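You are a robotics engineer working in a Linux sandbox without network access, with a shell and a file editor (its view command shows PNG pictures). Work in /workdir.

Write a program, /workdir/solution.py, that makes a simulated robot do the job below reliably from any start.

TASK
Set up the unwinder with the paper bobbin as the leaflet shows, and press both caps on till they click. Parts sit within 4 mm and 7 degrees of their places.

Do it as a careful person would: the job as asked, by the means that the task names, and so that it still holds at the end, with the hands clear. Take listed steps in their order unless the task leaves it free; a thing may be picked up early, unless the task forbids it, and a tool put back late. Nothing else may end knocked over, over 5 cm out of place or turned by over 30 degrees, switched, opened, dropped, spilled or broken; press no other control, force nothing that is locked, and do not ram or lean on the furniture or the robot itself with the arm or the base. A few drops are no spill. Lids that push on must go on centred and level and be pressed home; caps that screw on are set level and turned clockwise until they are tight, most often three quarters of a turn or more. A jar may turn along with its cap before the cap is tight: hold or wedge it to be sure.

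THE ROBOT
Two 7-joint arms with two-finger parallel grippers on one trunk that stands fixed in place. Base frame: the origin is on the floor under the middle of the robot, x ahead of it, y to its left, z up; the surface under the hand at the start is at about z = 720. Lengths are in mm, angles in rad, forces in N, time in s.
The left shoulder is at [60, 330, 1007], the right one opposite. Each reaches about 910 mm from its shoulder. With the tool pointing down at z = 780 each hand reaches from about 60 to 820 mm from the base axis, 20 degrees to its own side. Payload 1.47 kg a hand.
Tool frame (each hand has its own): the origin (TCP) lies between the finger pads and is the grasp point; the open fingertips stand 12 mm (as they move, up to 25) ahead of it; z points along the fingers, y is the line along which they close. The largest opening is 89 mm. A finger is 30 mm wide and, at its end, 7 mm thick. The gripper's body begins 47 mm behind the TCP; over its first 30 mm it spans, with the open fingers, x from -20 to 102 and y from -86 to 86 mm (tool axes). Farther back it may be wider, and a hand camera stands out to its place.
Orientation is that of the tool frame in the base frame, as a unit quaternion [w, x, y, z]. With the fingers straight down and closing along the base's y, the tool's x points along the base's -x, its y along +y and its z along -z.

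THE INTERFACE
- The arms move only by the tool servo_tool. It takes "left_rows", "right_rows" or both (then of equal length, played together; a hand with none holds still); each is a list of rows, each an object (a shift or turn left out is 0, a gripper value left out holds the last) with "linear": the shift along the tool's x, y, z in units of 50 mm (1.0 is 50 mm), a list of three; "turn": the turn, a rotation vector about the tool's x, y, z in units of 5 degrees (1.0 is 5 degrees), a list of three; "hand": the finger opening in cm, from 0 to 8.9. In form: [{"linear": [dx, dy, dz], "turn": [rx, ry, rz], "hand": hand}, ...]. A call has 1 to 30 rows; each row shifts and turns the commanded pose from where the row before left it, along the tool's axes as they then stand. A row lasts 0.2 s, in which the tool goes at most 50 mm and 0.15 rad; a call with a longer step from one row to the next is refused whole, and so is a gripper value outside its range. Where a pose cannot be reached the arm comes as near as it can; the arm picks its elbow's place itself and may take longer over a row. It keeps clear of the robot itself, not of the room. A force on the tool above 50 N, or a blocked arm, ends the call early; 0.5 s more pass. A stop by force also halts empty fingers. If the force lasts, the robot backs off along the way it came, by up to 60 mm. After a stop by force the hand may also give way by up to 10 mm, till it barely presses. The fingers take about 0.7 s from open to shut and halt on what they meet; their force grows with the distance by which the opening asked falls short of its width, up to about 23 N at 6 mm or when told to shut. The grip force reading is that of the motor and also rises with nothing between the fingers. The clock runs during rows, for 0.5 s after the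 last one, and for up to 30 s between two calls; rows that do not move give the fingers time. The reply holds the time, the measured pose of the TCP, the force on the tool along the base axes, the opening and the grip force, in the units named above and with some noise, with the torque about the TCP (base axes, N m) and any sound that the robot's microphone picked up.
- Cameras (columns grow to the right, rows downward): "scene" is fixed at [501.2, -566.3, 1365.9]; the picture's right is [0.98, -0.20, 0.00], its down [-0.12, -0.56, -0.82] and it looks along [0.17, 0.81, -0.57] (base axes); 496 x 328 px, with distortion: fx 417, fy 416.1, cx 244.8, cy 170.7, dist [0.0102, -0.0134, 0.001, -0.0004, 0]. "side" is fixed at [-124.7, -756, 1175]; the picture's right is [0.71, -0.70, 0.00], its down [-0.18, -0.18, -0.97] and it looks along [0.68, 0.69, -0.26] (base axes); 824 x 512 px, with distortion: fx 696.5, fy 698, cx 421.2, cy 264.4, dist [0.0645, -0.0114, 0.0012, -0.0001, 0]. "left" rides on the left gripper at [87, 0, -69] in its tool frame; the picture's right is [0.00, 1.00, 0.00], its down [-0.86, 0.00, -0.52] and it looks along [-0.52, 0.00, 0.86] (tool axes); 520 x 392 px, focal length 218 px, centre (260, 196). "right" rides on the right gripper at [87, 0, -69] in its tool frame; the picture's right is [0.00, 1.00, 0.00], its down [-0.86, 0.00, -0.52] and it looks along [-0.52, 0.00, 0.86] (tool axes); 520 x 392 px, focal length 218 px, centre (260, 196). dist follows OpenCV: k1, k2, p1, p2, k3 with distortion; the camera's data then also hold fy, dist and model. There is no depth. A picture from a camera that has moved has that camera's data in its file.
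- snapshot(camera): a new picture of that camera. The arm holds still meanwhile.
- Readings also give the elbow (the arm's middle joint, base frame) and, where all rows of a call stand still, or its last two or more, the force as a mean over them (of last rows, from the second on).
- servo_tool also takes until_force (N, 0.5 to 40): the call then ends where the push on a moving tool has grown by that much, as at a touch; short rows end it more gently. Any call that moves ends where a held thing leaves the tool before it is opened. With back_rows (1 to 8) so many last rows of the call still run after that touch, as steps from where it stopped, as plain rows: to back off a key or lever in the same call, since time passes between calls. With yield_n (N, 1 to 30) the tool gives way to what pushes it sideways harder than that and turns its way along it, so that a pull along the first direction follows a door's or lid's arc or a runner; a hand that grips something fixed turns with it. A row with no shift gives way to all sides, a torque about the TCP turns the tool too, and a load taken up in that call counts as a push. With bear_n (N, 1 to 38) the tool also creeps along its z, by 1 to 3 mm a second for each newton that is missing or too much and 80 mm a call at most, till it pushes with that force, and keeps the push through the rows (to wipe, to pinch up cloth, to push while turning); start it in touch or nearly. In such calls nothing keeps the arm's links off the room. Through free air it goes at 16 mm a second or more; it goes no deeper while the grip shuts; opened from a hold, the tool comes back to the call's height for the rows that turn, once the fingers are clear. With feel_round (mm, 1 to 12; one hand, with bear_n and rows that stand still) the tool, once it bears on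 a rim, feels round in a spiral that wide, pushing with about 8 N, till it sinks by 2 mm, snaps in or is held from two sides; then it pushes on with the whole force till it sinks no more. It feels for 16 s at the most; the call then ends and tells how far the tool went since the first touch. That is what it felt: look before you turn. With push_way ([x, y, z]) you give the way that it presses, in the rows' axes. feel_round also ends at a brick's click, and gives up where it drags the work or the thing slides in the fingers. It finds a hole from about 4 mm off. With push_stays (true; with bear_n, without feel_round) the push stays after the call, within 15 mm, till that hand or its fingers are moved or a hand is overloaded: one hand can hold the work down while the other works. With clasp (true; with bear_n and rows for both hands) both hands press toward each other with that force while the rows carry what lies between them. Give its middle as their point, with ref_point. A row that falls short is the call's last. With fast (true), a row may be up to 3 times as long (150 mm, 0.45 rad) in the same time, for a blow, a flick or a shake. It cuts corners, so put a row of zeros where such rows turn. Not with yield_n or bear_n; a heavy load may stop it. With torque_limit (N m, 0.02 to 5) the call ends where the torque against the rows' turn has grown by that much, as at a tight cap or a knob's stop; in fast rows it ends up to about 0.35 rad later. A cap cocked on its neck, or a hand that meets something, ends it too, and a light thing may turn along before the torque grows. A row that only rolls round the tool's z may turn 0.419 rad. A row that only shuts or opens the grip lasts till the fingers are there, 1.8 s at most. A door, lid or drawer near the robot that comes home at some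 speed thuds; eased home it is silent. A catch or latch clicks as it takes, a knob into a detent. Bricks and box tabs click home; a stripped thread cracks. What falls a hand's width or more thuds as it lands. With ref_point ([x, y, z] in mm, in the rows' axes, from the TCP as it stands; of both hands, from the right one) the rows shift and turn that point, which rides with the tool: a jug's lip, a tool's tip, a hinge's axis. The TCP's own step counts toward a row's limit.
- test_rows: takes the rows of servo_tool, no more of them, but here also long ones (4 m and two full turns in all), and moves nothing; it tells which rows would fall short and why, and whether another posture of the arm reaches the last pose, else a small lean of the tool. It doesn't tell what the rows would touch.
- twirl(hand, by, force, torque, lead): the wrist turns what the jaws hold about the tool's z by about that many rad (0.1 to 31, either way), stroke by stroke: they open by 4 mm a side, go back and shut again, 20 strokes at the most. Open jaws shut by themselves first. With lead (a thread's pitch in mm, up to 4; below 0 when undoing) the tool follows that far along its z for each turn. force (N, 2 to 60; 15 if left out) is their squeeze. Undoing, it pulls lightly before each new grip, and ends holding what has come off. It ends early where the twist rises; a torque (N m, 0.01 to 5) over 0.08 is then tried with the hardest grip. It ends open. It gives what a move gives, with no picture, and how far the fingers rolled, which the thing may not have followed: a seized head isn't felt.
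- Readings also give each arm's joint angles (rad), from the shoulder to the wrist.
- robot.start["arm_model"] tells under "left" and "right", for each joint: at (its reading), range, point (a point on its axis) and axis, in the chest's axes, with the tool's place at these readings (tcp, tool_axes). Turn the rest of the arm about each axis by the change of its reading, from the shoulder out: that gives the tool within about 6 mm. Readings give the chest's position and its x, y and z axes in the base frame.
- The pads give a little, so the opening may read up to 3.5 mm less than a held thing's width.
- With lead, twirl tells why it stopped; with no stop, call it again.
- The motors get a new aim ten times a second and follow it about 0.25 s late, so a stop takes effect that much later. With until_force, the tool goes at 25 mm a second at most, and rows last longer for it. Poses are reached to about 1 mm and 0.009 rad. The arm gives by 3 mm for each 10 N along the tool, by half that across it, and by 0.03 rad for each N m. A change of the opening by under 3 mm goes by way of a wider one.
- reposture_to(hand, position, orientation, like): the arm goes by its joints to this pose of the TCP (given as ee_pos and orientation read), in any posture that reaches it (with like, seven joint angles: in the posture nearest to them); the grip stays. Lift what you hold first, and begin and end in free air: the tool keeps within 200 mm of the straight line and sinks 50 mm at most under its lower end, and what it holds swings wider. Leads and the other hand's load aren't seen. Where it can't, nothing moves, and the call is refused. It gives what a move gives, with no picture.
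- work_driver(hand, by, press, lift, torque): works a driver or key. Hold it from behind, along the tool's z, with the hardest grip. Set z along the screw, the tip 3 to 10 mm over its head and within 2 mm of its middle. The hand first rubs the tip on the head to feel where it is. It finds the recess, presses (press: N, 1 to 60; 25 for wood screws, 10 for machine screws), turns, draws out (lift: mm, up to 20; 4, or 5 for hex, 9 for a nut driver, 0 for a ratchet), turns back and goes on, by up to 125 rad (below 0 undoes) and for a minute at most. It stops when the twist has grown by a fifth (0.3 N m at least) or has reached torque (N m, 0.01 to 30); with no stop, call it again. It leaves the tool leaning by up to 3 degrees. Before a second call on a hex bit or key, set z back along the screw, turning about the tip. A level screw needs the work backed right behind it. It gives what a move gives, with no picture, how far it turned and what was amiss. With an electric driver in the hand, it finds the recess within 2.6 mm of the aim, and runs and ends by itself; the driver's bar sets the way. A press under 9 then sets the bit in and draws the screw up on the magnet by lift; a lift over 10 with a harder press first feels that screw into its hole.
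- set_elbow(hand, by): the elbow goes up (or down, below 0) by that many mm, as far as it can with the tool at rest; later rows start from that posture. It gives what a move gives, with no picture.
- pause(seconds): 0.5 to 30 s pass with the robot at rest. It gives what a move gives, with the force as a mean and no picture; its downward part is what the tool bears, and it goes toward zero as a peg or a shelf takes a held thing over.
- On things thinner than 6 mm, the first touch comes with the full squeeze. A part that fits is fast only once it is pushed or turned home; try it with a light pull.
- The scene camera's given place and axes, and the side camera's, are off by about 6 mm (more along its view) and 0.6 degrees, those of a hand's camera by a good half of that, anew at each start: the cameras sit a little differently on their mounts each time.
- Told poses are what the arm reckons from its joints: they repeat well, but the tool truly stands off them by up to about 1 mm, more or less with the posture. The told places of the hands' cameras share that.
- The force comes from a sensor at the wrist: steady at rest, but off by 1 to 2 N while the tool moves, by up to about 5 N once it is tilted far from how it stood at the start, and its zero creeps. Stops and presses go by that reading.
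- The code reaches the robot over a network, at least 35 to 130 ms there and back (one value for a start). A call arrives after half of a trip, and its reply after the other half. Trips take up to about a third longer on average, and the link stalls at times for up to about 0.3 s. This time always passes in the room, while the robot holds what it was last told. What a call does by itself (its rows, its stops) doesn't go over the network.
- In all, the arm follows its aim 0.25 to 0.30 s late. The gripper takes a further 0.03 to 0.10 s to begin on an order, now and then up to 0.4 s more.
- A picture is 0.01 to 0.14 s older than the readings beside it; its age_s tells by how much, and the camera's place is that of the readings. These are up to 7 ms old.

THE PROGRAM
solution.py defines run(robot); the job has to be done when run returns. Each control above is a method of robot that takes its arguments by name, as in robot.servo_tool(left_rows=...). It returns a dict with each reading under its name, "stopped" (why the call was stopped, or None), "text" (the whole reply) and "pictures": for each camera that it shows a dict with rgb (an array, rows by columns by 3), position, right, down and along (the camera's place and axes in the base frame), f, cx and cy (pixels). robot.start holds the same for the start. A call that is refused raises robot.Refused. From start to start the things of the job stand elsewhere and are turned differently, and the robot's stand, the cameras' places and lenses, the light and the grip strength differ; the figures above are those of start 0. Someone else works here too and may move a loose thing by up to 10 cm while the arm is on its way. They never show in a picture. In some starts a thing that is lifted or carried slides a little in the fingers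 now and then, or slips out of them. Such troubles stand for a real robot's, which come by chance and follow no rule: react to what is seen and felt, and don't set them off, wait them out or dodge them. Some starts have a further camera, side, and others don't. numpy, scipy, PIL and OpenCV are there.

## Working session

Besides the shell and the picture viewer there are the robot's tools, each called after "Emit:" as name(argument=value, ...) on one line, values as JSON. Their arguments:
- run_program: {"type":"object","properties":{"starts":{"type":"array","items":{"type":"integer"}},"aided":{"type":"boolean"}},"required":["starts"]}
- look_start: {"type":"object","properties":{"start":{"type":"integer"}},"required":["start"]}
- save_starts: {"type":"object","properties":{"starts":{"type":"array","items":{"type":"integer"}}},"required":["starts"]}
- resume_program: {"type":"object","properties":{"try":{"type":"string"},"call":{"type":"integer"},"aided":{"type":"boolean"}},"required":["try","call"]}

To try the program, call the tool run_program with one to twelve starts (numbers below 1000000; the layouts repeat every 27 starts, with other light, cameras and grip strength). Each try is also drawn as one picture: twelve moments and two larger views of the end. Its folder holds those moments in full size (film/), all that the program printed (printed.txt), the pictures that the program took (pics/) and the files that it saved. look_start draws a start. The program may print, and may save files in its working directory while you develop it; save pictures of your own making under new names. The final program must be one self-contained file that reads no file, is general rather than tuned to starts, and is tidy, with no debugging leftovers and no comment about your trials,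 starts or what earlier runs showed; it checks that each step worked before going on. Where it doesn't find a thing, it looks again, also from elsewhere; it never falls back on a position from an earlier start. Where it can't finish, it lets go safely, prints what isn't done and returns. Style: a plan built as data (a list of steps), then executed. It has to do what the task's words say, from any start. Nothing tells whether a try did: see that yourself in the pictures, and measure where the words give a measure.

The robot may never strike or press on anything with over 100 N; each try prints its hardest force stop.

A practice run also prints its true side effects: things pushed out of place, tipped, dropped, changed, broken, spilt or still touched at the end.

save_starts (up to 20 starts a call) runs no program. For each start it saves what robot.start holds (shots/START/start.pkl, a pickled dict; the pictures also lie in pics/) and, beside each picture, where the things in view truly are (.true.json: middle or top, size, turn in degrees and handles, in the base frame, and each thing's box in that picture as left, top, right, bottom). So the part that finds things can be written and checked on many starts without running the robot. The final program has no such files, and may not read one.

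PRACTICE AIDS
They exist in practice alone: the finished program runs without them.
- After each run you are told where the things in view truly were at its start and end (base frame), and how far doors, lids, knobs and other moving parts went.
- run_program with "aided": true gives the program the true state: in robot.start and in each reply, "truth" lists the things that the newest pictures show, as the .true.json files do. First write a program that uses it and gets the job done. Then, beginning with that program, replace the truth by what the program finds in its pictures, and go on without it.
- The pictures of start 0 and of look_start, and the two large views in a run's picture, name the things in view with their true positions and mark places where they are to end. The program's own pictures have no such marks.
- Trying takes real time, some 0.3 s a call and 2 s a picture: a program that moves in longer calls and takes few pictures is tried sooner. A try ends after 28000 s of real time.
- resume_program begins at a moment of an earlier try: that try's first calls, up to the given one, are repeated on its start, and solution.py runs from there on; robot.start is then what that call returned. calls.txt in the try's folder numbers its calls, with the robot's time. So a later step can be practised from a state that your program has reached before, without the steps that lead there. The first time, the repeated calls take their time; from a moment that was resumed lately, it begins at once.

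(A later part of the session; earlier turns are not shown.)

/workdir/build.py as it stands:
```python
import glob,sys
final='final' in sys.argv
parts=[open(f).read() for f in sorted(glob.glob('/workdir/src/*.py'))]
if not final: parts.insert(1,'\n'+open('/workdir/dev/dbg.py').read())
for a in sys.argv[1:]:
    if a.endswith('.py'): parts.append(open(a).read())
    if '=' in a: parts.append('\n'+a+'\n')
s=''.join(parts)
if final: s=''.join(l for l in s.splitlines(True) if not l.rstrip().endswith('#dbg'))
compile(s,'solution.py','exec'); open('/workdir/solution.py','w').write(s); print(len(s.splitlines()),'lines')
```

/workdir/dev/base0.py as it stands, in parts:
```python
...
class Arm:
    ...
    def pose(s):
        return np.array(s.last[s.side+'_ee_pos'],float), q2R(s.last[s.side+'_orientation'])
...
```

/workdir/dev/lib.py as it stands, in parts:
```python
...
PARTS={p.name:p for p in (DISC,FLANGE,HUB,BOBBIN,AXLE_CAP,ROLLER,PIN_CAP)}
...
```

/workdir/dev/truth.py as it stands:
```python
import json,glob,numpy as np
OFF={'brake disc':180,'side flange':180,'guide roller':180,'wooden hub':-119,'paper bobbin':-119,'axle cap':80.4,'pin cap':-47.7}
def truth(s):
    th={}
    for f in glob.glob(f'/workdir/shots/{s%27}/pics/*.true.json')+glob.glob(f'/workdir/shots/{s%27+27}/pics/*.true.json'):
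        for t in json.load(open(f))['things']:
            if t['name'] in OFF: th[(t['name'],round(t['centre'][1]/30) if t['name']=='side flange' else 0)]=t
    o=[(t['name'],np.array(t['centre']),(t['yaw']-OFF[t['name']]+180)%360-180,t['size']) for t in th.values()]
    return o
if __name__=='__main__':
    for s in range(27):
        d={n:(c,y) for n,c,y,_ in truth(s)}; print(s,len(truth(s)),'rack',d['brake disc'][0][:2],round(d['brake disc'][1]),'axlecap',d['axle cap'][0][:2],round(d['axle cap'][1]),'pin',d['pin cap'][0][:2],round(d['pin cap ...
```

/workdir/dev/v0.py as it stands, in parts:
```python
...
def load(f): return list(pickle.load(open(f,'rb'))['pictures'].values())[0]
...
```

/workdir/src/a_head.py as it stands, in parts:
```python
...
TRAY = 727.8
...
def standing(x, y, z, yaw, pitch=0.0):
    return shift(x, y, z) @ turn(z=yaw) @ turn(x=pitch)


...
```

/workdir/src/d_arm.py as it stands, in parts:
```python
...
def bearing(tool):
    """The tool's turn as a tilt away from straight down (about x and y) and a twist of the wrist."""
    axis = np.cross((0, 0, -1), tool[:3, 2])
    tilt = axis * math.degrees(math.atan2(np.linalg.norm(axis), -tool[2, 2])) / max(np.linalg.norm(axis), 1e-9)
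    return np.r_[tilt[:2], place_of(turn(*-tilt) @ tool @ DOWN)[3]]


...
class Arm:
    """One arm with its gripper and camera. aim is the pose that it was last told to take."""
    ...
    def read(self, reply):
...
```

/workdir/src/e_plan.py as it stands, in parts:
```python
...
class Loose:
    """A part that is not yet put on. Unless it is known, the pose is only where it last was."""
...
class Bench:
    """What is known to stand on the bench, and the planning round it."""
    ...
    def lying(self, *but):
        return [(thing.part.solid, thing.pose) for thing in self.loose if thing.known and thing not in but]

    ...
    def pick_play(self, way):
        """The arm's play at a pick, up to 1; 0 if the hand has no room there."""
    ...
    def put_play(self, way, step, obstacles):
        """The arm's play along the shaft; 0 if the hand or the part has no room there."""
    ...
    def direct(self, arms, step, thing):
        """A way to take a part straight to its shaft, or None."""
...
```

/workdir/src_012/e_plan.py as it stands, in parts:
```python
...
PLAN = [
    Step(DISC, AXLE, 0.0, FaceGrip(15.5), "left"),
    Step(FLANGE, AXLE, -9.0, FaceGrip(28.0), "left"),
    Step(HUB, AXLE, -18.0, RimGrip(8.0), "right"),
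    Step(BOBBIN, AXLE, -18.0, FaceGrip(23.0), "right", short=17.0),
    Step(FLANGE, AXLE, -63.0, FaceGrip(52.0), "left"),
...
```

```bash
cd /workdir; cat src/f_job.py
```

```text
# ---------------------------------------------------------------- the job

CLEAR = 980.0       # with its tool point at this height the empty hand clears everything on the bench
FAIR = 0.2          # the least fit that counts as a sighting
LOOKOUTS = {"left": 240, "right": -270}     # the y, in the stand's frame, of the bench on either side
SEARCHES = ((240, 0), (-30, 0), (-270, 0), (-60, 45), (120, -35), (-470, 0), (380, 0))     # y and slant
VANTAGES = ((0, 31), (35, 31), (0, 62), (-35, 31), (55, 31), (0, 0), (35, 55), (-35, 55))  # slant and tilt
ANY_PITCH = (0, 25, 50, 70, 90)


class Job:
    def __init__(self, robot):
        self.left, self.right = self.arms = [Arm(robot, "left"), Arm(robot, "right")]
        self.bench = None
        self.busy = self.right  # the arm that is not parked
        self.held = None        # the part's pose in the tool's frame, while it is held

    # ------------------------------------------------------------ getting about

    def park(self):
        y = self.left.stand[1, 3] + 250 if self.busy is self.left else -330
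        self.travel(self.busy, shift(400, y, 1060) @ facing(15))

    def travel(self, arm, pose, opening=OPEN):
        """Takes the empty hand up, across and down to a pose, once the other one is out of the way."""
        if self.busy is not arm:
            self.park()
        self.busy = arm
        if arm.pose[2, 3] < CLEAR - 5:
            arm.move(arm.overhead(arm.aim, CLEAR))
        arm.swing(arm.overhead(pose, CLEAR))
        arm.move(pose, opening=opening)

    def look_from(self, arm, pose, opening=OPEN):
        self.travel(arm, pose, opening)
        return arm.look()

    # ------------------------------------------------------------ finding the stand

    def find_stand(self):
        for arm in self.arms:
            y = arm.aim[1, 3]
            if abs(y) > 375:
                arm.move(shift(y=math.copysign(330, y) - y) @ arm.aim)
        for y in (200, 50, 300):
            overview = self.look_from(self.left, shift(550, y, 1060) @ facing(28))
            place = stand_guess(overview)
            if place is not None and self.measure_stand(self.left, standing(*place)):
                overview.mount = self.left.mount
                self.bench = Bench(self.left.stand, wall_beside(overview, self.left.stand))
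                if any(self.measure_stand(self.right, self.bench.stand, extra) for extra in (0, 30)):
                    return
        raise GiveUp("the stand was not found")

    def measure_stand(self, arm, rough, extra=0):
        """Fixes where the stand is for this arm, and how its camera is mounted."""
        target, turned = carry(rough, (-25, -45, 80)), 0 if arm is self.left else 25
        poses = [arm.overhead(looking(target, distance + extra, facing(tilt, yaw + turned)), 890)
                 for tilt, yaw, distance in ((30, 0, 230), (60, 10, 215), (40, 50, 215), (20, 15, 205))]
        views = [self.look_from(arm, poses[0])]
        for pose in poses[1:]:
            arm.move(pose)
            views.append(arm.look())
        place, mount, share = calibrate(views, place_of(rough)[:4])
        note('stand', arm.side, place, (inverse(MOUNT) @ mount)[:3, 3], share)  #dbg
        if share > 0.45:
            arm.stand, arm.mount = standing(*place), mount
        return share > 0.45

    # ------------------------------------------------------------ finding the parts

    def overlook(self, y, slant=0):
        """A view of the bench round that y of the stand's frame, and the middles of the squares in it."""
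        arm = self.left if y > -50 else self.right
        pose = looking(carry(self.bench.stand, (-80, y, 0)), 360, turn(x=slant) @ facing(28))
        tiles = [carry(self.bench.stand, (x, y + dy, 0))[:2] for x in range(-190, 230, 40) for dy in range(-220, 240, 40)]
        return self.look_from(arm, arm.overhead(pose, 0)), tiles

    def survey(self, side):
        """Notes where the parts wait on the tray on one side."""
        view, tiles = self.overlook(LOOKOUTS[side])
        parts = [step.part for step in PLAN if step.side == side]
        for part in dict.fromkeys(parts):
            found = locate(view, part, TRAY, tiles, attitudes(part, 45), self.bench.fixed())
            note('  cand', part.name, *[(place_of(pose)[:4], round(quality, 2)) for pose, quality in found[:2]])  #dbg
            poses = [pose for pose, quality in found if quality > FAIR and self.bench.is_vacant(part, pose)]
            poses = sorted(poses[:parts.count(part)], key=lambda pose: -pose[1, 3])
            self.bench.loose += [Loose(part, pose) for pose in poses]
            self.bench.loose += [Loose(part, self.bench.stand @ shift(y=LOOKOUTS[side]), known=False)
                                 for _ in range(parts.count(part) - len(poses))]

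    def hunt(self, thing):
        """Searches the whole bench for a part, beginning where it last was."""
        bench, part, refuted = self.bench, thing.part, []
        last = (inverse(bench.stand) @ thing.pose)[1, 3]
        for y, slant in sorted(SEARCHES, key=lambda entry: abs(entry[0] - last) + 5 * abs(entry[1])):
            view, tiles = self.overlook(y, slant)
            found = locate(view, part, TABLE + 4, tiles, attitudes(part, 90, ANY_PITCH), bench.obstacles())
            note('  cand', part.name, *[(place_of(pose), round(quality, 2)) for pose, quality in found[:3]])  #dbg
            for pose, quality in found[:4]:
                if quality > 0.15 and bench.is_vacant(part, pose) and all(apart(pose, other) > 15 for other in refuted):
                    seen = self.examine(part, pose)
                    if seen is not None and bench.is_vacant(part, seen):
                        thing.pose, thing.known = seen, True
                        bench.loose.append(bench.loose.pop(bench.loose.index(thing)))
                        return
                    refuted.append(pose)
        raise GiveUp(f"the {part.name} was not found")

    def examine(self, part, pose):
        """Looks closely from several sides at what may be the part. Gives its pose, or None."""
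        bench, others = self.bench, self.bench.obstacles()
        arm = self.left if (inverse(bench.stand) @ pose)[1, 3] > 20 else self.right
        tools = (looking(pose[:3, 3], 200 + part.radius, turn(x=slant) @ facing(tilt)) for slant, tilt in VANTAGES)
        tools = (tool for tool in tools if bench.in_sight(part, pose, (tool @ MOUNT)[:3, 3])
                 and bench.is_open(arm, tool, others + [(part.solid, pose)]))
        views = [self.look_from(arm, tool) for tool in islice(tools, 4)]
        if len(views) < 2:
            return None
        guesses = [guess for view in views for guess in
                   search(view, part, TABLE + 4, round_about(pose), attitudes(part, 90, ANY_PITCH))[:3]]
        seen, quality = pin_down(views, part, [pose, *guesses], others)
        if part.cap and sum(hollowness(view, part, seen) for view in views) < 0:
            seen = seen @ turn(z=180)
        note('examine', part.name, len(views), place_of(seen), quality, 'true', true_miss(part, seen), true_tilt(part, seen), [round(hollowness(view, part, seen), 2) for view in views] if part.cap else '')  #dbg
        return seen if quality > FAIR else None

    def inspect(self, way):
        """Measures a part from two sides, ending with the fingers before it. Gives its pose, or None."""
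        arm, part, place, others = way.arm, way.thing.part, way.place, self.bench.obstacles(way.thing)
        hover = way.tool @ shift(z=-HOVER)
        asides = (looking(place[:3, 3], 230, turn(*way_round) @ shift(*-hover[:3, 3]) @ hover)
                  for way_round in ((20, 0, 0), (0, -22, 0), (-20, 0, 0), (0, 22, 0)))
        aside = next((pose for pose in asides if self.bench.is_open(arm, pose, others, way.opening)
                      and self.bench.in_sight(part, place, (pose @ MOUNT)[:3, 3])), shift(z=60) @ hover)
        views = [self.look_from(arm, aside, way.opening)]
        arm.move(shift(z=20) @ hover, hover)
        views.append(arm.look())
        _, _, z, _, pitch = place_of(place)
        turns = attitudes(part, 90, (90 if way.thing.flat else 0,))
        guesses = search(views[1], part, z - part.height(pitch), round_about(place), turns)[:2]
        seen, quality = pin_down(views, part, [place, *guesses], others)
        note('hover', part.name, arm.side, bearing(way.tool), way.roll, place_of(seen), (seen - place)[:3, 3], turn_between(place, aligned(seen, place)), quality, 'true', true_miss(part, aligned(seen, place)))  #dbg
        return seen if quality > 0.75 * FAIR else None

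    # ------------------------------------------------------------ choosing what to do

    def choose_way(self, step):
        """A way to take the step's part to its shaft, or else to move a part so that there will be one."""
        bench, arms = self.bench, self.arms
        for thing in [thing for thing in bench.loose if not thing.known]:
            self.hunt(thing)
        thing = [thing for thing in bench.loose if thing.part is step.part][-1]
        way = bench.direct(arms, step, thing)
        if way is not None:
            return way
        others = sorted((other for other in bench.loose if other is not thing), key=lambda other: apart(other.pose, thing.pose))
        blockers = [other for other in others if bench.would_serve(arms, step, thing, other, shift(z=-1000))]
        for moved in [*blockers[:1], thing]:
            way = self.way_aside(moved, lambda rest: bench.would_serve(arms, step, thing, moved, rest))
            if way is not None:
                return way
        for moved in [other for other in others if apart(other.pose, thing.pose) < 180]:
            way = self.way_aside(moved, lambda rest: apart(rest, thing.pose) > 200)
            if way is not None:
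                return way
        raise GiveUp(f"the {step.part.name} lies where no hand can take it")

    def way_aside(self, thing, serves):
        """A way to stand a part on a bare spot of the table such that serves(its pose there) holds, or None."""
        bench = self.bench
        picks, last = bench.picks_to_move(self.arms, thing), (inverse(bench.stand) @ thing.pose)[1, 3]
        for y in sorted((240, -30, -300), key=lambda y: abs(y - last)) if picks else ():
            view, tiles = self.overlook(y)
            spots = [tile for tile in tiles if abs(tile[0] - bench.stand[0, 3]) < 125
                     and is_bare(view, tile, thing.part.radius + 22)]
            spots.sort(key=lambda tile: math.dist(tile, thing.pose[:2, 3]) + abs(tile[0] - bench.stand[0, 3] + 30))
            note('spots', y, len(spots), len(picks))  #dbg
            way = bench.aside(picks, spots, serves)
            if way is not None:
                return way
        return None

    # ------------------------------------------------------------ holding a part

    def pick(self, way):
        """Takes a part up. Gives False if it lies so differently that another way must be chosen."""
        arm, thing, bench = way.arm, way.thing, self.bench
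        seen = self.inspect(way)
        bench.tried.append(way.tool)
        if seen is None:
            thing.known = False
            raise Trouble("it is no longer where it was seen")
        thing.pose, seen = aligned(seen, thing.pose), aligned(seen, way.place)
        if apart(seen, way.place) > 8 or np.linalg.norm(turn_between(seen, way.place)) > 15:
            return False
        way.place = seen
        arm.move(way.tool @ shift(z=-45), within=1.5)
        if arm.feel(way.tool, 5, 3) and apart(arm.pose, way.tool) > 3.5:
            arm.retreat(50)
            raise Trouble("the fingers met something on their way to it")
        arm.rest()
        self.held, thing.known = inverse(arm.pose) @ seen, False
        arm.grip(0)
        note('gripped', arm.width, way.grip.width, (inverse(way.tool) @ arm.pose)[:3, 3])  #dbg
        self.check_grip(way)
        out = bench.lift(thing.part, self.held, arm.aim, way.grip.width, bench.obstacles())
        out = arm.aim if out is None else out
        arm.move(out, shift(z=15) @ out, step=5)
        arm.move(shift(z=45) @ out, step=10)
        return True

    def check_grip(self, way):
        if not -4 < way.arm.width - way.grip.width < 3:
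            raise Lost("it is not between the fingers")

    def measure_held(self, way):
        """Finds out how the part sits in the fingers now."""
        arm, part = way.arm, way.thing.part
        self.check_grip(way)
        expected = arm.pose @ self.held
        seen, quality = seen_in_hand(arm.look(), part, expected, way.grip.on_faces, self.bench.fixed())
        mouth = shift(y=part.length / 2)
        note('in hand', (inverse(expected) @ seen)[:3, 3], turn_between(expected, seen), quality, 'true', true_miss(part, expected))  #dbg
        if quality > FAIR and apart(seen @ mouth, expected @ mouth) > 2.2:
            self.held = inverse(arm.pose) @ seen

    def bring(self, way, goal, short):
        """Carries the held part toward a tool pose, and stops that far above it if it comes from above."""
        arm = way.arm
        corners = self.bench.route(arm, way.thing.part, self.held, arm.aim, goal)
        way.thing.pose = corners[1] @ self.held
        note('route', corners[0][2, 3] - arm.aim[2, 3], corners[-1][2, 3] - goal[2, 3])  #dbg
        maybe_drop(self, way, corners, goal)  #dbg
        arm.move(*corners, shift(z=min(short, corners[-1][2, 3] - goal[2, 3])) @ goal, step=25)
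        self.check_grip(way)

    def put_down(self, way, spot):
        tool = spot @ inverse(self.held)
        self.bring(way, tool, 20)
        way.arm.feel(shift(z=-5) @ tool, 3, 1.5)
        way.thing.pose = spot
        note('down', (way.arm.pose - tool)[:3, 3], way.arm.force)  #dbg
        self.let_go(way)

    def let_go(self, way):
        arm = way.arm
        out = shift(*(arm.aim @ self.held)[:3, 1] * (0 if way.grip.on_faces else -12)) @ arm.aim
        self.held = None
        arm.grip(way.grip.width + min(6, way.grip.slack))
        arm.move(out, step=6)
        arm.retreat(60)

    # ------------------------------------------------------------ putting it on

    def on_shaft(self, step, way, face):
        """The tool's pose that has the held part on the shaft's line, with its leading face at that y."""
        return way.arm.stand @ step.place(face) @ turn(y=-way.roll) @ inverse(self.held)

    def face(self, step, arm):
        """The y of the held part's leading face."""
        return carry(inverse(arm.stand) @ arm.pose @ self.held, (0, step.part.length / 2, 0))[1]

    def offer(self, step, way):
        """Carries the part to just before the tip of its shaft."""
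        self.measure_held(way)
        goal = self.on_shaft(step, way, step.shaft.tip - BEFORE_TIP)
        self.bring(way, goal, 15)
        if apart(way.arm.aim, goal) > 1:
            if way.arm.feel(goal, 6, 5):
                raise Trouble("something is in the way before the shaft")
            way.arm.rest()
        way.thing.pose = goal @ self.held
        self.measure_held(way)

    def enter(self, step, way):
        """Gets the end of the shaft into the bore, feeling round if it does not go in at once."""
        arm = way.arm
        mouth = step.seat - HUB.length if step.part is BOBBIN else step.shaft.tip
        around = [(radius * math.sin(angle), 0, radius * math.cos(angle)) for radius, count in ((0, 1), (2.5, 6), (5, 10))
                  for angle in np.arange(count) * 2 * math.pi / count]
        for offset in around:
            aside = shift(*arm.stand[:3, :3] @ offset)
            arm.move(aside @ self.on_shaft(step, way, mouth - 5), step=5, within=1.2)
            for force in (5, 9):
                arm.push(mouth + 8 - self.face(step, arm), force, 1.5)
                note('enter', np.array(offset), force, self.face(step, arm) - mouth, arm.force)  #dbg
                if self.face(step, arm) > mouth + 4.5:
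                    return
            arm.move(arm.along(mouth - 5 - self.face(step, arm)), step=5)
            self.check_grip(way)
        raise Trouble("it does not go on to the shaft")

    def slide(self, step, way):
        """Slides the part up to its seat, or as near to it as the fingers may go."""
        arm, goal = way.arm, step.seat - step.short
        for force in (6, 9, 12, 15):
            arm.push(goal - self.face(step, arm) + (0 if step.short else 6), force, 2.5)
            note('slide', step.part.name, force, self.face(step, arm) - goal, arm.force)  #dbg
            if self.face(step, arm) > goal - 2:
                return
        raise Trouble("it sticks on the shaft")

    def snap_on(self, step, arm, remaining):
        """Presses a cap till it clicks. remaining() tells how far it still has to go."""
        for force in (8, 14, 20, 28):
            if not arm.clicked and remaining() > -5:
                arm.push(remaining() + 3 + force / 2, force, 1.5)
                note('snap', step.part.name, force, remaining(), arm.force, arm.clicked)  #dbg
        if not arm.clicked:
            raise Trouble("it does not click")

    def take_back(self, step, way):
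        """Draws the held part off its shaft and lays it where it came from."""
        arm = way.arm
        if apart(arm.pose @ self.held, arm.stand @ step.place(step.seat)) < 130:
            arm.push(min(0, step.shaft.tip - BEFORE_TIP - self.face(step, arm)), 15, 4)
        self.put_down(way, way.place)

    def push_home(self, step, short):
        """Pushes a part that hangs that far before its seat home, with the fingertips beside its bore."""
        width = 0 if step.part.cap else step.part.bore + 6

        def tool(arm, roll, face):
            return arm.stand @ step.place(face) @ turn(y=-roll) @ corner(-step.part.length / 2, -2, 20, width)

        options = product(sorted(self.arms, key=lambda arm: arm is not self.busy), (25, 35, 45, 15))
        _, (arm, roll) = choose((0.25 + arm.linkage.play(tool(arm, roll, step.seat)), (arm, roll)) for arm, roll in options)
        start, home = tool(arm, roll, step.seat - short - 10), tool(arm, roll, step.seat)
        self.travel(arm, shift(z=70) @ start, width)
        arm.move(start, step=15)
        try:
            arm.push(short + 20, 8, 2)
            note('push', (inverse(home) @ arm.pose)[:3, 3])  #dbg
            if step.part.cap:
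                self.snap_on(step, arm, lambda: (home - arm.pose)[:3, 3] @ arm.stand[:3, 1])
        finally:
            arm.move(start, shift(z=70) @ start, step=15)

    def shortfall(self, step):
        """How far before its seat a part is seen on its shaft; None if it is not seen there."""
        arm = self.busy
        seated = arm.stand @ step.place(step.seat)
        starts = [(0, -y, 0, 0, 0, 0) for y in np.arange(0, step.seat - step.shaft.tip, 3)]
        for slant in (None, 20, -10):
            view = arm.look() if slant is None else self.look_from(
                arm, looking(seated[:3, 3], 190 + step.part.radius, turn(x=slant) @ facing(45)))
            seen, quality = refit(view, step.part, seated, (0.5, 5, 0.5, 2, 0.01, 2), starts, self.bench.fixed())
            note('seated', step.part.name, (inverse(seated) @ seen)[:3, 3], turn_between(seated, seen), quality)  #dbg
            if quality > 1.5 * FAIR:
                return -(inverse(seated) @ seen)[1, 3]
        return None

    def is_home(self, step):
        """Makes sure that a part on its shaft is at its seat. Gives False if it is not on the shaft."""
        for _ in range(4):
            short = self.shortfall(step)
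            if short is None:
                return False
            if any(arm.clicked for arm in self.arms) if step.part.cap else short < 2.8:
                return True
            self.push_home(step, max(short, 0))
        raise GiveUp(f"the {step.part.name} does not go home")

    # ------------------------------------------------------------ working through the plan

    def attempt(self, step, way):
        """Does what the way says. Tells whether the step's part is in its place then."""
        if not self.pick(way):
            return False
        if way.spot is not None:
            self.put_down(way, way.spot)
            way.thing.pose, way.thing.known = upright(way.thing.part, way.spot), True
            return False
        for arm in self.arms:
            arm.clicked = False
        self.offer(step, way)
        try:
            self.enter(step, way)
            if step.part.cap:
                self.snap_on(step, way.arm, lambda: step.seat - self.face(step, way.arm))
            else:
                self.slide(step, way)
        except Lost as trouble:
            print(f"{step.part.name}: {trouble}")
        self.let_go(way)
        return self.is_home(step)

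    def recover(self, step, way, trouble):
        """Leaves the hand empty and free after something went wrong."""
        arm = self.busy
        print(f"{way.thing.part.name}: {trouble}")
        note('TROUBLE', trouble)  #dbg
        if self.held is not None and not isinstance(trouble, Lost):
            with suppress(Trouble):
                self.take_back(step, way)
        if self.held is not None:
            self.held = None
            arm.grip(way.opening)
            with suppress(Trouble):
                arm.retreat(40)

    def carry_out(self, step):
        for _ in range(12):
            way = self.choose_way(step)
            try:
                if self.attempt(step, way):
                    self.bench.loose.remove(way.thing)
                    self.bench.mounted.append(step)
                    return
            except Trouble as trouble:
                self.recover(step, way, trouble)
        raise GiveUp(f"the {step.part.name} could not be put on")

    def run(self):
        self.find_stand()
        for side in ("right", "left"):
            self.survey(side)
        for step in PLAN:
            self.carry_out(step)


def run(robot):
    job = Job(robot)
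    try:
        job.run()
    except (Trouble, GiveUp, robot.Refused) as trouble:
        note('GIVE UP', trouble)  #dbg
        done = job.bench.mounted if job.bench else []
        print(f"Stopped: {trouble}. Not put on: {', '.join(step.part.name for step in PLAN if step not in done)}.")
    if job.bench is not None:
        with suppress(Trouble, robot.Refused):
            job.park()
```

```bash
cd /workdir; cat dev/dbg.py; echo -----; cat dev/lib.py; echo -----; cat dev/t6.py; echo -----; cat dev/t2.py; echo ----; cat dev/lg; echo ----; cat dev/t4.py; ls runs shots
```

```text
import pickle, time
np.set_printoptions(precision=1, suppress=True, linewidth=200)
_LOG = {'n': 0, 'f': None, 't': 0, 'truth': None}
def note(*a):
    if _LOG['f'] is None: _LOG['f'] = open('log.txt', 'w')
    print('%6.1f' % _LOG['t'], *[round(float(x), 2) if isinstance(x, (float, np.floating)) else x for x in a], file=_LOG['f'], flush=True)
def log_reply(arm, reply):
    _LOG['t'] = reply['time_s']
    extra = [l for l in reply['text'].split('\n') if not l.startswith(('left', 'right', 'chest', 'time_s', 'stops so far', 'stopped', 'truth'))]
    note('   .', arm.side[0], arm.pose[:3, 3], 'F', arm.force, 'w', arm.width, 'j', arm.joints, ('FELT ' + reply['stopped'][-42:] if 'as was asked' in reply['stopped'] else reply['stopped']) if reply['stopped'] else '', ' | '.join(extra)[:200])
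def log_view(arm, reply):
    _LOG['n'] += 1
    p = reply['pictures'][arm.side]
    _LOG['truth'] = reply.get('truth')
    pickle.dump({'pic': {k: p[k] for k in ('rgb', 'f', 'cx', 'cy')}, 'tool': arm.pose, 'width': arm.width, 'mount': arm.mount, 'stand': arm.stand,
                 'side': arm.side, 'truth': reply.get('truth'), 'tc': arm.table_colour}, open('v%03d.pkl' % _LOG['n'], 'wb'))
    note('   view', _LOG['n'])
def true_place(part, near):
    t = _LOG['truth'] or []
    t = t['things'] if isinstance(t, dict) else t
    c = [np.array(x['centre']) for x in t if x['name'] == part.name]
    return min(c, key=lambda p: np.linalg.norm(p - near)) if c else np.full(3, np.nan)
def true_miss(part, pose):
    return carry(inverse(pose), true_place(part, pose[:3, 3]))
def true_tilt(part, pose):
    t = _LOG['truth'] or []
    t = t['things'] if isinstance(t, dict) else t
    c = [x for x in t if x['name'] == part.name]
    return min(c, key=lambda x: np.linalg.norm(np.array(x['centre']) - pose[:3, 3]))['tilt'] if c else None
DROP = {}   # step index -> chance of a forced drop (practice only)
def maybe_drop(job, way, corners, goal):
    import random
    arm = way.arm
    rng = _LOG.setdefault('rng', random.Random(int(abs(arm.robot.start['left_ee_pos'][0] * 1000)) + len(DROP)))
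    k = len(job.bench.mounted)
    if way.spot is not None or k in _LOG.setdefault('dropped', []): return
    _LOG['dropped'].append(k)
    if rng.random() >= DROP.get(k, 0): return
    path = arm.line([*corners, goal], 25)[:27]
    n = rng.randrange(len(path))
    poses = [arm.aim] + path[:n + 2]
    rows = [{"linear": ((inverse(a) @ b)[:3, 3] / 50).tolist(), "turn": (turn_between(a, b) / 5).tolist()} for a, b in zip(poses, poses[1:])]
    rows[n]['hand'] = (way.grip.width + 10) / 10
    note('DROP', way.thing.part.name, n, len(path))
    arm.read(arm.robot.servo_tool(**{f"{arm.side}_rows": rows})); arm.aim = arm.pose
    raise Lost('dropped on purpose')
-----
import glob,pickle,time,sys
sys.path.insert(0,'/workdir/dev')
exec(''.join(open(f).read() for f in sorted(glob.glob('/workdir/src/*.py'))))
def note(*a): pass
from truth import truth
from PIL import Image
np.set_printoptions(precision=2,suppress=True,linewidth=170)
def pose_of(st,h):
    T=shift(*st[h+'_ee_pos']); T[:3,:3]=Rotation.from_quat(st[h+'_orientation'],scalar_first=True).as_matrix(); return T
def oldview(f,mount=MOUNT):
    d=pickle.load(open(f,'rb')); h,p=list(d['pictures'].items())[0]
    v=View(p,pose_of(d['state'],h),d['state'][h+'_gripper_width'],mount); v.rgb=p['rgb']; return v
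def overlay(v,items,sc=3,im=None):
    if im is None: im=cv2.resize(v.rgb,None,fx=sc,fy=sc,interpolation=cv2.INTER_CUBIC)
    for solid,pose in items:
        seen=inverse(v.camera)@pose
        for p in v.project(carry(seen,outline_points(v,solid,seen,3)[0])):
            cv2.circle(im,tuple(np.clip(((p+.5)*sc-.5)*16,-1e5,1e5).astype(int)),14,(255,0,255),-1,cv2.LINE_AA,4)
    return im
PARTS={p.name:p for p in (DISC,FLANGE,HUB,BOBBIN,AXLE_CAP,ROLLER,PIN_CAP)}

def view(run,n):
    d=pickle.load(open(sorted(glob.glob(f'/workdir/runs/{run}*'))[0]+'/v%03d.pkl'%n,'rb'))
    v=View(d['pic'],d['tool'],d['width'],d['mount'],d['tc']); v.rgb=d['pic']['rgb']; v.d=d; return v
-----
# offline: planning for dropped parts (true poses from the drop runs) and for the normal layouts
exec(open('/workdir/dev/lib.py').read())
import json
class R: pass
r=R(); r.start=pickle.load(open(sorted(glob.glob('/workdir/shots/*/start.pkl'))[0],'rb'))
def log_reply(*a): pass
arms=[Arm(r,'left'),Arm(r,'right')]
sy=155.7; stand=shift(705,sy,720)
cases=[(0,(183,17),90,0),(0,(-30,103),90,0),(0,(-14,-70),90,0),(1,(132,-155),90,0),(1,(112,-53),90,0),(1,(-3,-180),79,6),(1,(5,-90),0,0),(3,(21,-100),38,-153),(3,(90,-229),77,0),(3,(-96,-168),0,48),(3,(33,-186),0,-84),(2,(-63,-69),0,-31),(2,(0,-50),0,80),(2,(61,-148),0,-48),(2,(61,-148),90,0),(5,(9,-97),90,0),(5,(-37,-115),-90,0),(5,(-52,-137),0,160),(5,(-52,-137),0,90),(7,(-68,-136),90,0),(7,(-44,-155),0,-130),(6,(-171,242),0,-62),(6,(-49,-151),0,-25)]
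for k,(x,y),pitch,yaw in cases:
    step=PLAN[k]; b=Bench(stand,sy+480); b.mounted=PLAN[:k]
    th=Loose(step.part,standing(705+x,sy+y,TABLE+step.part.height(pitch),yaw,pitch)); b.loose=[th]
    t0=time.time(); w=b.direct(arms,step,th); kind='direct'; n=0
    if w is None:
        picks=b.picks_to_move(arms,th); n=len(picks); kind='aside'
        spots=sorted([(705+xx,sy+yy) for xx in (-110,-70,-30,10,50) for yy in (-450,-410,-130,-170,130,400)],key=lambda s:math.dist(s,th.pose[:2,3]))
        w=b.aside(picks,spots,lambda rest:b.would_serve(arms,step,th,th,rest))
    print(step.part.name,(x,y),pitch,yaw,kind,n,None if w is None else (w.arm.side,bearing(w.tool).round(),w.roll if w.spot is None else ((place_of(w.spot)-(705,sy,720,0,0)).round(),bearing(w.spot@w.grip.pose).round())),'%.1fs'%(time.time()-t0))
-----
from lib import *
import json,types
stands=json.load(open('/workdir/dev/stands.json'))
d=pickle.load(open('/workdir/shots/0/start.pkl','rb'))
log_reply=lambda *a:0
import lib; lib.log_reply=log_reply
R=types.SimpleNamespace(start=d); arms=[Arm(R,h) for h in('left','right')]
for s in map(int,sys.argv[1:]) if sys.argv[1:] else range(27):
    y=round((stands[str(s)][1]-6)/50)*50+6
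    B=Bench(standing(707,y,720,0),y+483); B.loose=[(PARTS[n],standing(c[0],c[1],TRAY+PARTS[n].radius,yaw)) for n,c,yaw,_ in truth(s)]
    out=[]; t=time.time()
    for st in PLAN:
        i=min((i for i,(p,_) in enumerate(B.loose) if p is st.part),key=lambda i:B.loose[i][1][1,3]); pl=B.loose[i][1]
        w=B.way(arms,st,pl)
        if w is None: out.append('NONE        ')
        else: out.append('%s%2d/%2d/%2d %.1f'%(w.arm.side[0],round(np.degrees(np.arcsin(w.grip[1,2]))),w.tilt,w.roll,min(B.pick_play(w,pl),B.put_play(w,st,B.lying([pl])))))
        del B.loose[i]; B.mounted.append(st)
    print('%2d'%s,'%3d'%y,'|'.join(out),round(time.time()-t,1))
----
#!/bin/bash
# lg run [from to]: summary, or all lines in a time span
f=$(ls -d /workdir/runs/$1* | head -1)/log.txt
if [ -z "$2" ]; then grep -v '   view' $f | awk '!/^ *[0-9.]+    \. / || /sound|click|heard|passed its limit|left the tool|short/' | sed 's/ j \[[^]]*\]//; s/array//g' | cut -c1-${W:-200}
else awk -v a=$2 -v b=$3 '$1>=a && $1<=b' $f | sed 's/ j \[[^]]*\]//; s/array//g; s/stopped in row/row/; s/: the force on the tool changed by as much.*line, a/ FELT/' | cut -c1-${W:-170}; fi
----
from lib import *
import json
from multiprocessing import Pool
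stands=json.load(open('/workdir/dev/stands.json'))
def job(s):
    d=pickle.load(open(f'/workdir/shots/{s}/start.pkl','rb')); T=truth(s); out=[]
    S=standing(707,stands[str(s%27)][1],720,0)
    for h in ('left','right'):
        v=View(d['pictures'][h],pose_of(d,h),d[h+'_gripper_width'])
        side=1 if h=='left' else -1
        tiles=[carry(S,(x,side*y,0))[:2] for x in range(-180,170,40) for y in range(60,470,40)]
        for n,part in PARTS.items():
            tr=[(c,y) for m,c,y,_ in T if m==n and (c[1]-S[1,3])*side>0]
            vis=[]
            for c,y in tr:
                fl=v.project(carry(inverse(v.camera)@standing(*c,y),part.solid.points))
                if (v.inside(fl)*pixels_at(v.free,fl[None])[0]).mean()>.9: vis.append((c,y))
            r=locate(v,part,[TRAY],tiles,[(x,S) for x in STAND])
            false=max([q for p,q in r if all(math.dist(p[:2],c[:2])>22 for c,y in tr)],default=0)
            out.append((n,'F',false,s,h,0))
            for c,y in vis:
                m=[(q,p) for p,q in r if math.dist(p[:2],c[:2])<22]
                out.append((n,'T',m[0][0] if m else 0,s,h,((m[0][1][3]-y+90)%180-90) if m else 0))
    return out
t=time.time()
with Pool(2) as P: R=sum(P.map(job,range(40)),[])
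for n in PARTS:
    Tr=sorted((round(r[2],2),r[3],r[4][0]) for r in R if r[0]==n and r[1]=='T'); Fa=sorted(((round(r[2],2),r[3],r[4][0]) for r in R if r[0]==n and r[1]=='F'),reverse=True)
    print(n,len(Tr),'true',Tr[:5],'med',Tr[len(Tr)//2][0] if Tr else 0,'\n   false',Fa[:5],'yaw err',np.sort(np.abs([r[5] for r in R if r[0]==n and r[1]=='T']))[-4:])
print(time.time()-t)
runs:
003_start4
004_start4
005_start4
006_start4
007_start1
007_start5
007_start9
008_start9
009_start1
010_start1
011_start14
011_start2
011_start25
011_start4
012_start0
012_start11
012_start13
012_start17
012_start2
012_start21
012_start23
012_start24
012_start3
012_start5
012_start7
012_start8
013_start1
013_start10
013_start12
013_start15
013_start18
013_start4
013_start6
013_start9

shots:
0
1
10
11
12
13
14
15
16
17
18
19
2
20
21
22
23
24
25
26
27
28
29
3
30
31
32
33
34
35
36
37
38
39
4
5
6
7
8
9
```

View /workdir/start0/pics/000_scene.png

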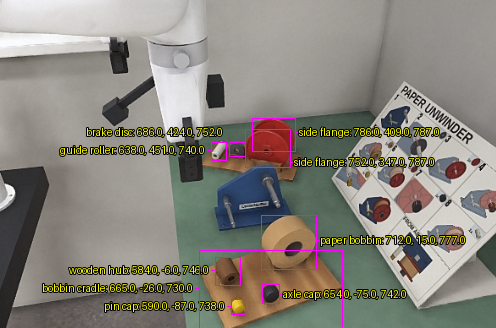

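```bash
cd /workdir; cat dev/truth.py; cat > dev/t2.py <<'EOF'
exec(open('/workdir/dev/lib.py').read())
import json,types
from multiprocessing import Pool
stands=json.load(open('/workdir/dev/stands.json'))
d=pickle.load(open('/workdir/shots/0/start.pkl','rb'))
def log_reply(*a): pass
R=types.SimpleNamespace(start=d); arms=[Arm(R,h) for h in('left','right')]
def job(s):
    y=round((stands[str(s)][1]-6)/50)*50+5.7
    B=Bench(standing(705,y,720,0),y+483); B.loose=[Loose(PARTS[n],standing(c[0],c[1],TRAY+PARTS[n].radius,(yaw+90)%180-90)) for n,c,yaw,_ in truth(s)]
    B.loose.sort(key=lambda t:-t.pose[1,3])
    out=[]; t=time.time()
    for st in PLAN:
        th=[x for x in B.loose if x.part is st.part][-1]
        w=B.direct(arms,st,th)
        if w is None: out.append('NONE             ')
        else:
            b=bearing(w.tool)
            out.append('%s%3d,%3d,%4d/%2d %.1f'%(w.arm.side[0],*b,w.roll,min(B.pick_play(w),B.put_play(w,st,B.lying(th)))))
        B.loose.remove(th); B.mounted.append(st)
    return ' '.join(['%2d'%s,'%3d'%y,'|'.join(out),str(round(time.time()-t,1))])
with Pool(2) as P:
    for l in P.map(job,list(map(int,sys.argv[1:])) or range(27)): print(l)
EOF
python3 dev/t2.py
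```

```text
import json,glob,numpy as np
OFF={'brake disc':180,'side flange':180,'guide roller':180,'wooden hub':-119,'paper bobbin':-119,'axle cap':80.4,'pin cap':-47.7}
def truth(s):
    th={}
    for f in glob.glob(f'/workdir/shots/{s%27}/pics/*.true.json')+glob.glob(f'/workdir/shots/{s%27+27}/pics/*.true.json'):
        for t in json.load(open(f))['things']:
            if t['name'] in OFF: th[(t['name'],round(t['centre'][1]/30) if t['name']=='side flange' else 0)]=t
    o=[(t['name'],np.array(t['centre']),(t['yaw']-OFF[t['name']]+180)%360-180,t['size']) for t in th.values()]
    return o
if __name__=='__main__':
    for s in range(27):
        d={n:(c,y) for n,c,y,_ in truth(s)}; print(s,len(truth(s)),'rack',d['brake disc'][0][:2],round(d['brake disc'][1]),'axlecap',d['axle cap'][0][:2],round(d['axle cap'][1]),'pin',d['pin cap'][0][:2],round(d['pin cap'][1]),'hub',round(d['wooden hub'][1]))
 0 155 l-12,-21, -29/25 1.0|l-12,-21, -29/25 1.0|NONE             |r  5,-24,  11/25 1.0|l-12,-21, -29/25 1.0|r  0,  0, -77/25 1.0|l  0,  0,-119/25 1.0|r  0,  0, -78/25 1.0 2.2
 1 155 l  3,-24,   7/25 1.0|l  3,-24,   7/25 1.0|r  0,  0, -82/35 1.0|r  3,-24,   7/25 1.0|l  3,-24,   7/25 1.0|r  0,  0, -82/25 1.0|l  0,  0, -82/25 1.0|r  0,  0, -82/25 1.0 1.0
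 2 105 l-11,-22, -28/25 1.0|l-11,-22, -28/25 1.0|r  0,  0, -84/25 1.0|r  2,-24,   6/25 1.0|l-11,-22, -28/25 1.0|r  4,  0, -83/25 1.0|l  0,  0,-118/25 1.0|r  0,  0, -84/25 1.0 1.2
 3  55 l -1,-14,  -7/25 1.0|l -3,-24,  -7/25 1.0|r  0,  0, -83/25 1.0|r  3,-24,   6/25 1.0|l -3,-24,  -7/25 1.0|r  0, -7, -83/25 1.0|l  0,  0, -97/25 1.0|r  0,  0, -83/25 1.0 1.3
 4 205 l  0,-14,   0/25 1.0|l  0,-25,   0/25 1.0|r  1, -7, -78/45 1.0|r  7,-34,  11/35 1.0|l  0,-25,   0/25 1.0|r  3,-14, -77/35 1.0|l  0,  0, -90/35 1.0|r  4,  1, -77/25 1.0 2.2
 5  55 l -3,-14, -12/25 1.0|l -5,-24, -12/25 1.0|r  0,  0,-102/25 1.0|r -5,-24, -12/25 1.0|l -5,-24, -12/25 1.0|r  0,  0,-101/25 1.0|l  0,  0,-102/25 1.0|r  0,  0,-102/25 1.0 1.1
 6  55 l  4,-24,   9/25 1.0|l  4,-24,   9/25 1.0|r  0,  0, -90/25 1.0|r  0,-25,   0/25 1.0|l  4,-24,   9/25 1.0|r  0,  0, -90/25 1.0|l  0,  0, -80/25 1.0|r  0,  0, -90/25 1.0 1.1
 7 105 l  1,-14,   3/25 1.0|l  1,-24,   3/25 1.0|r  0,  0,-102/25 1.0|r -5,-24, -12/25 1.0|l  1,-24,   3/25 1.0|r  0,  0,-102/25 1.0|l  0,  0, -86/25 1.0|r  0,  0,-102/25 1.0 1.2
 8 105 l  1,-14,   6/25 1.0|l  2,-24,   6/25 1.0|r  0,  0,-124/25 1.0|r-13,-20, -34/25 1.0|l  2,-24,   6/25 1.0|r  0,  0,-123/25 1.0|l  0,  0, -84/25 1.0|r  0,  0,-124/25 1.0 1.2
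 9  55 l 10,-22,  24/25 1.0|l 10,-22,  24/25 1.0|r  0,  0, -91/25 1.0|r  0,-24,  -1/25 1.0|l 10,-22,  24/25 1.0|r  0,  0, -91/25 1.0|l  0,  0, -65/25 1.0|r  0,  0, -91/25 1.0 1.1
10  55 l -3,-14, -14/25 1.0|l -6,-24, -14/25 1.0|r  0,  0,-111/25 1.0|r -8,-23, -21/25 1.0|l -6,-24, -14/25 1.0|r  0,  0,-110/25 1.0|l  0,  0,-105/25 1.0|r  0,  0,-110/25 1.0 1.2
11 205 l -8,-23, -20/25 1.0|l -8,-23, -20/25 1.0|r  0,  0, -82/45 1.0|r  3,-24,   7/35 1.0|l -8,-23, -20/25 1.0|r  0,  0, -82/35 1.0|l  0,  0,-110/35 1.0|r  0,  0, -82/25 1.0 1.3
12  55 l-13,-20, -34/25 1.0|l-13,-20, -34/25 1.0|r  0,  0, -97/25 1.0|r -3,-24,  -7/25 1.0|l-13,-20, -34/25 1.0|r  0,  0, -97/25 1.0|l  0,  0,-124/25 1.0|r  0,  0, -97/25 1.0 1.1
13 105 l  1,-14,   4/25 1.0|l  2,-24,   4/25 1.0|r  0,  0,-102/25 1.0|r -5,-24, -12/25 1.0|l  2,-24,   4/25 1.0|r  0,  0,-101/25 1.0|l  0,  0, -85/25 1.0|r  0,  0,-101/25 1.0 1.2
14 255 l  0,-25,   0/25 1.0|l  0,-25,   0/25 1.0|r  9,  0, -87/45 1.0|r  1,-24,   2/45 1.0|l  0,-25,   0/25 1.0|r  0,  0, -86/45 1.0|l  0,  0, -90/35 1.0|r  0,  0, -86/25 1.0 1.9
15 105 l  0,-14,   0/25 1.0|l  0,-25,   0/25 1.0|r  0,  0, -68/25 1.0|r  9,-23,  22/25 1.0|l  0,-25,   0/25 1.0|r  0,  0, -67/25 1.0|l  0,  0, -90/25 1.0|r  0,  0, -68/25 1.0 1.1
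16  55 l-10,-22, -24/25 1.0|l-10,-22, -24/25 1.0|r  0,  0,-109/25 1.0|r -8,-23, -19/25 1.0|l-10,-22, -24/25 1.0|r  0,  0,-108/25 1.0|l  0,  0,-114/25 1.0|r  0,  0,-109/25 1.0 1.1
17 155 l-10,-22, -24/25 1.0|l-10,-22, -24/25 1.0|r  0,  0, -59/35 1.0|r 12,-21,  30/25 1.0|l-10,-22, -24/25 1.0|r  0,  0, -59/25 1.0|l  0,  0,-114/25 1.0|r  0,  0, -59/25 1.0 1.1
18 105 l  1,-14,   4/25 1.0|l  2,-24,   4/25 1.0|r  0,  0, -84/25 1.0|r  2,-24,   6/25 1.0|l  2,-24,   4/25 1.0|r  0,  0, -83/25 1.0|l  0,  0, -85/25 1.0|r  0,  0, -84/25 1.0 1.2
19 205 l  0,-24,   0/25 1.0|l  0,-24,   0/25 1.0|r  0,  0,-114/45 1.0|r-10,-22, -24/35 1.0|l  0,-24,   0/25 1.0|r  0,  0,-114/35 1.0|l  0,  0, -89/35 1.0|r  0,  0,-114/25 1.0 1.3
20 205 l  0,-14,   1/25 1.0|l  0,-24,   1/25 1.0|r  0,  0,-111/45 1.0|r -8,-23, -21/35 1.0|l  0,-24,   1/25 1.0|r  0,  0,-110/35 1.0|l  0,  0, -88/35 1.0|r  0,  0,-111/25 1.0 1.4
21  55 l  0,-14,  -2/25 1.0|l  0,-24,  -2/25 1.0|r  0,  0,-112/25 1.0|r -9,-23, -22/25 1.0|l  0,-24,  -2/25 1.0|r  0,  0,-111/25 1.0|l  0,  0, -92/25 1.0|r  0,  0,-111/25 1.0 1.2
22 205 l  0,-14,  -3/25 1.0|l -1,-24,  -3/25 1.0|r  4,  0, -87/35 1.0|r  1,-34,   2/35 1.0|l -1,-24,  -3/25 1.0|r  0, -7, -86/35 1.0|l  0,  0, -93/35 1.0|r  0,  0, -87/25 1.0 1.8
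23 205 l 10,-22,  26/25 1.0|l 10,-22,  26/25 1.0|r  0,  0,-103/45 1.0|r -5,-24, -13/35 1.0|l 10,-22,  26/25 1.0|r  0,  0,-103/35 1.0|l  0,  0, -64/35 1.0|r  0,  0,-103/25 1.0 1.3
24  55 l  3,-14,  13/25 1.0|l  5,-24,  13/25 1.0|NONE             |r  8,-23,  19/25 1.0|l  5,-24,  13/25 1.0|r  0,  0, -70/25 1.0|l  0,  0, -77/25 1.0|r  0,  0, -71/25 1.0 3.7
25 205 l-12,-21, -31/25 1.0|l-12,-21, -31/25 1.0|r 14, -4,-108/25 1.0|r-13,-42, -18/35 1.0|l-12,-21, -31/25 1.0|r  9, -2,-107/25 1.0|l  0,  0,-121/35 1.0|r  0,  0,-108/25 1.0 2.1
26 105 l  1,-24,   3/25 1.0|l  1,-24,   3/25 1.0|r  0,  0, -88/25 1.0|r  0,-24,   1/25 1.0|l  1,-24,   3/25 1.0|r  0,  0, -88/25 1.0|l  0,  0, -86/25 1.0|r  0,  0, -88/25 1.0 1.1
```

```bash
cd /workdir; python3 build.py; python3 -m pyflakes solution.py 2>&1 | head
```

```text
1633 lines
python3.13: No module named pyflakes
```

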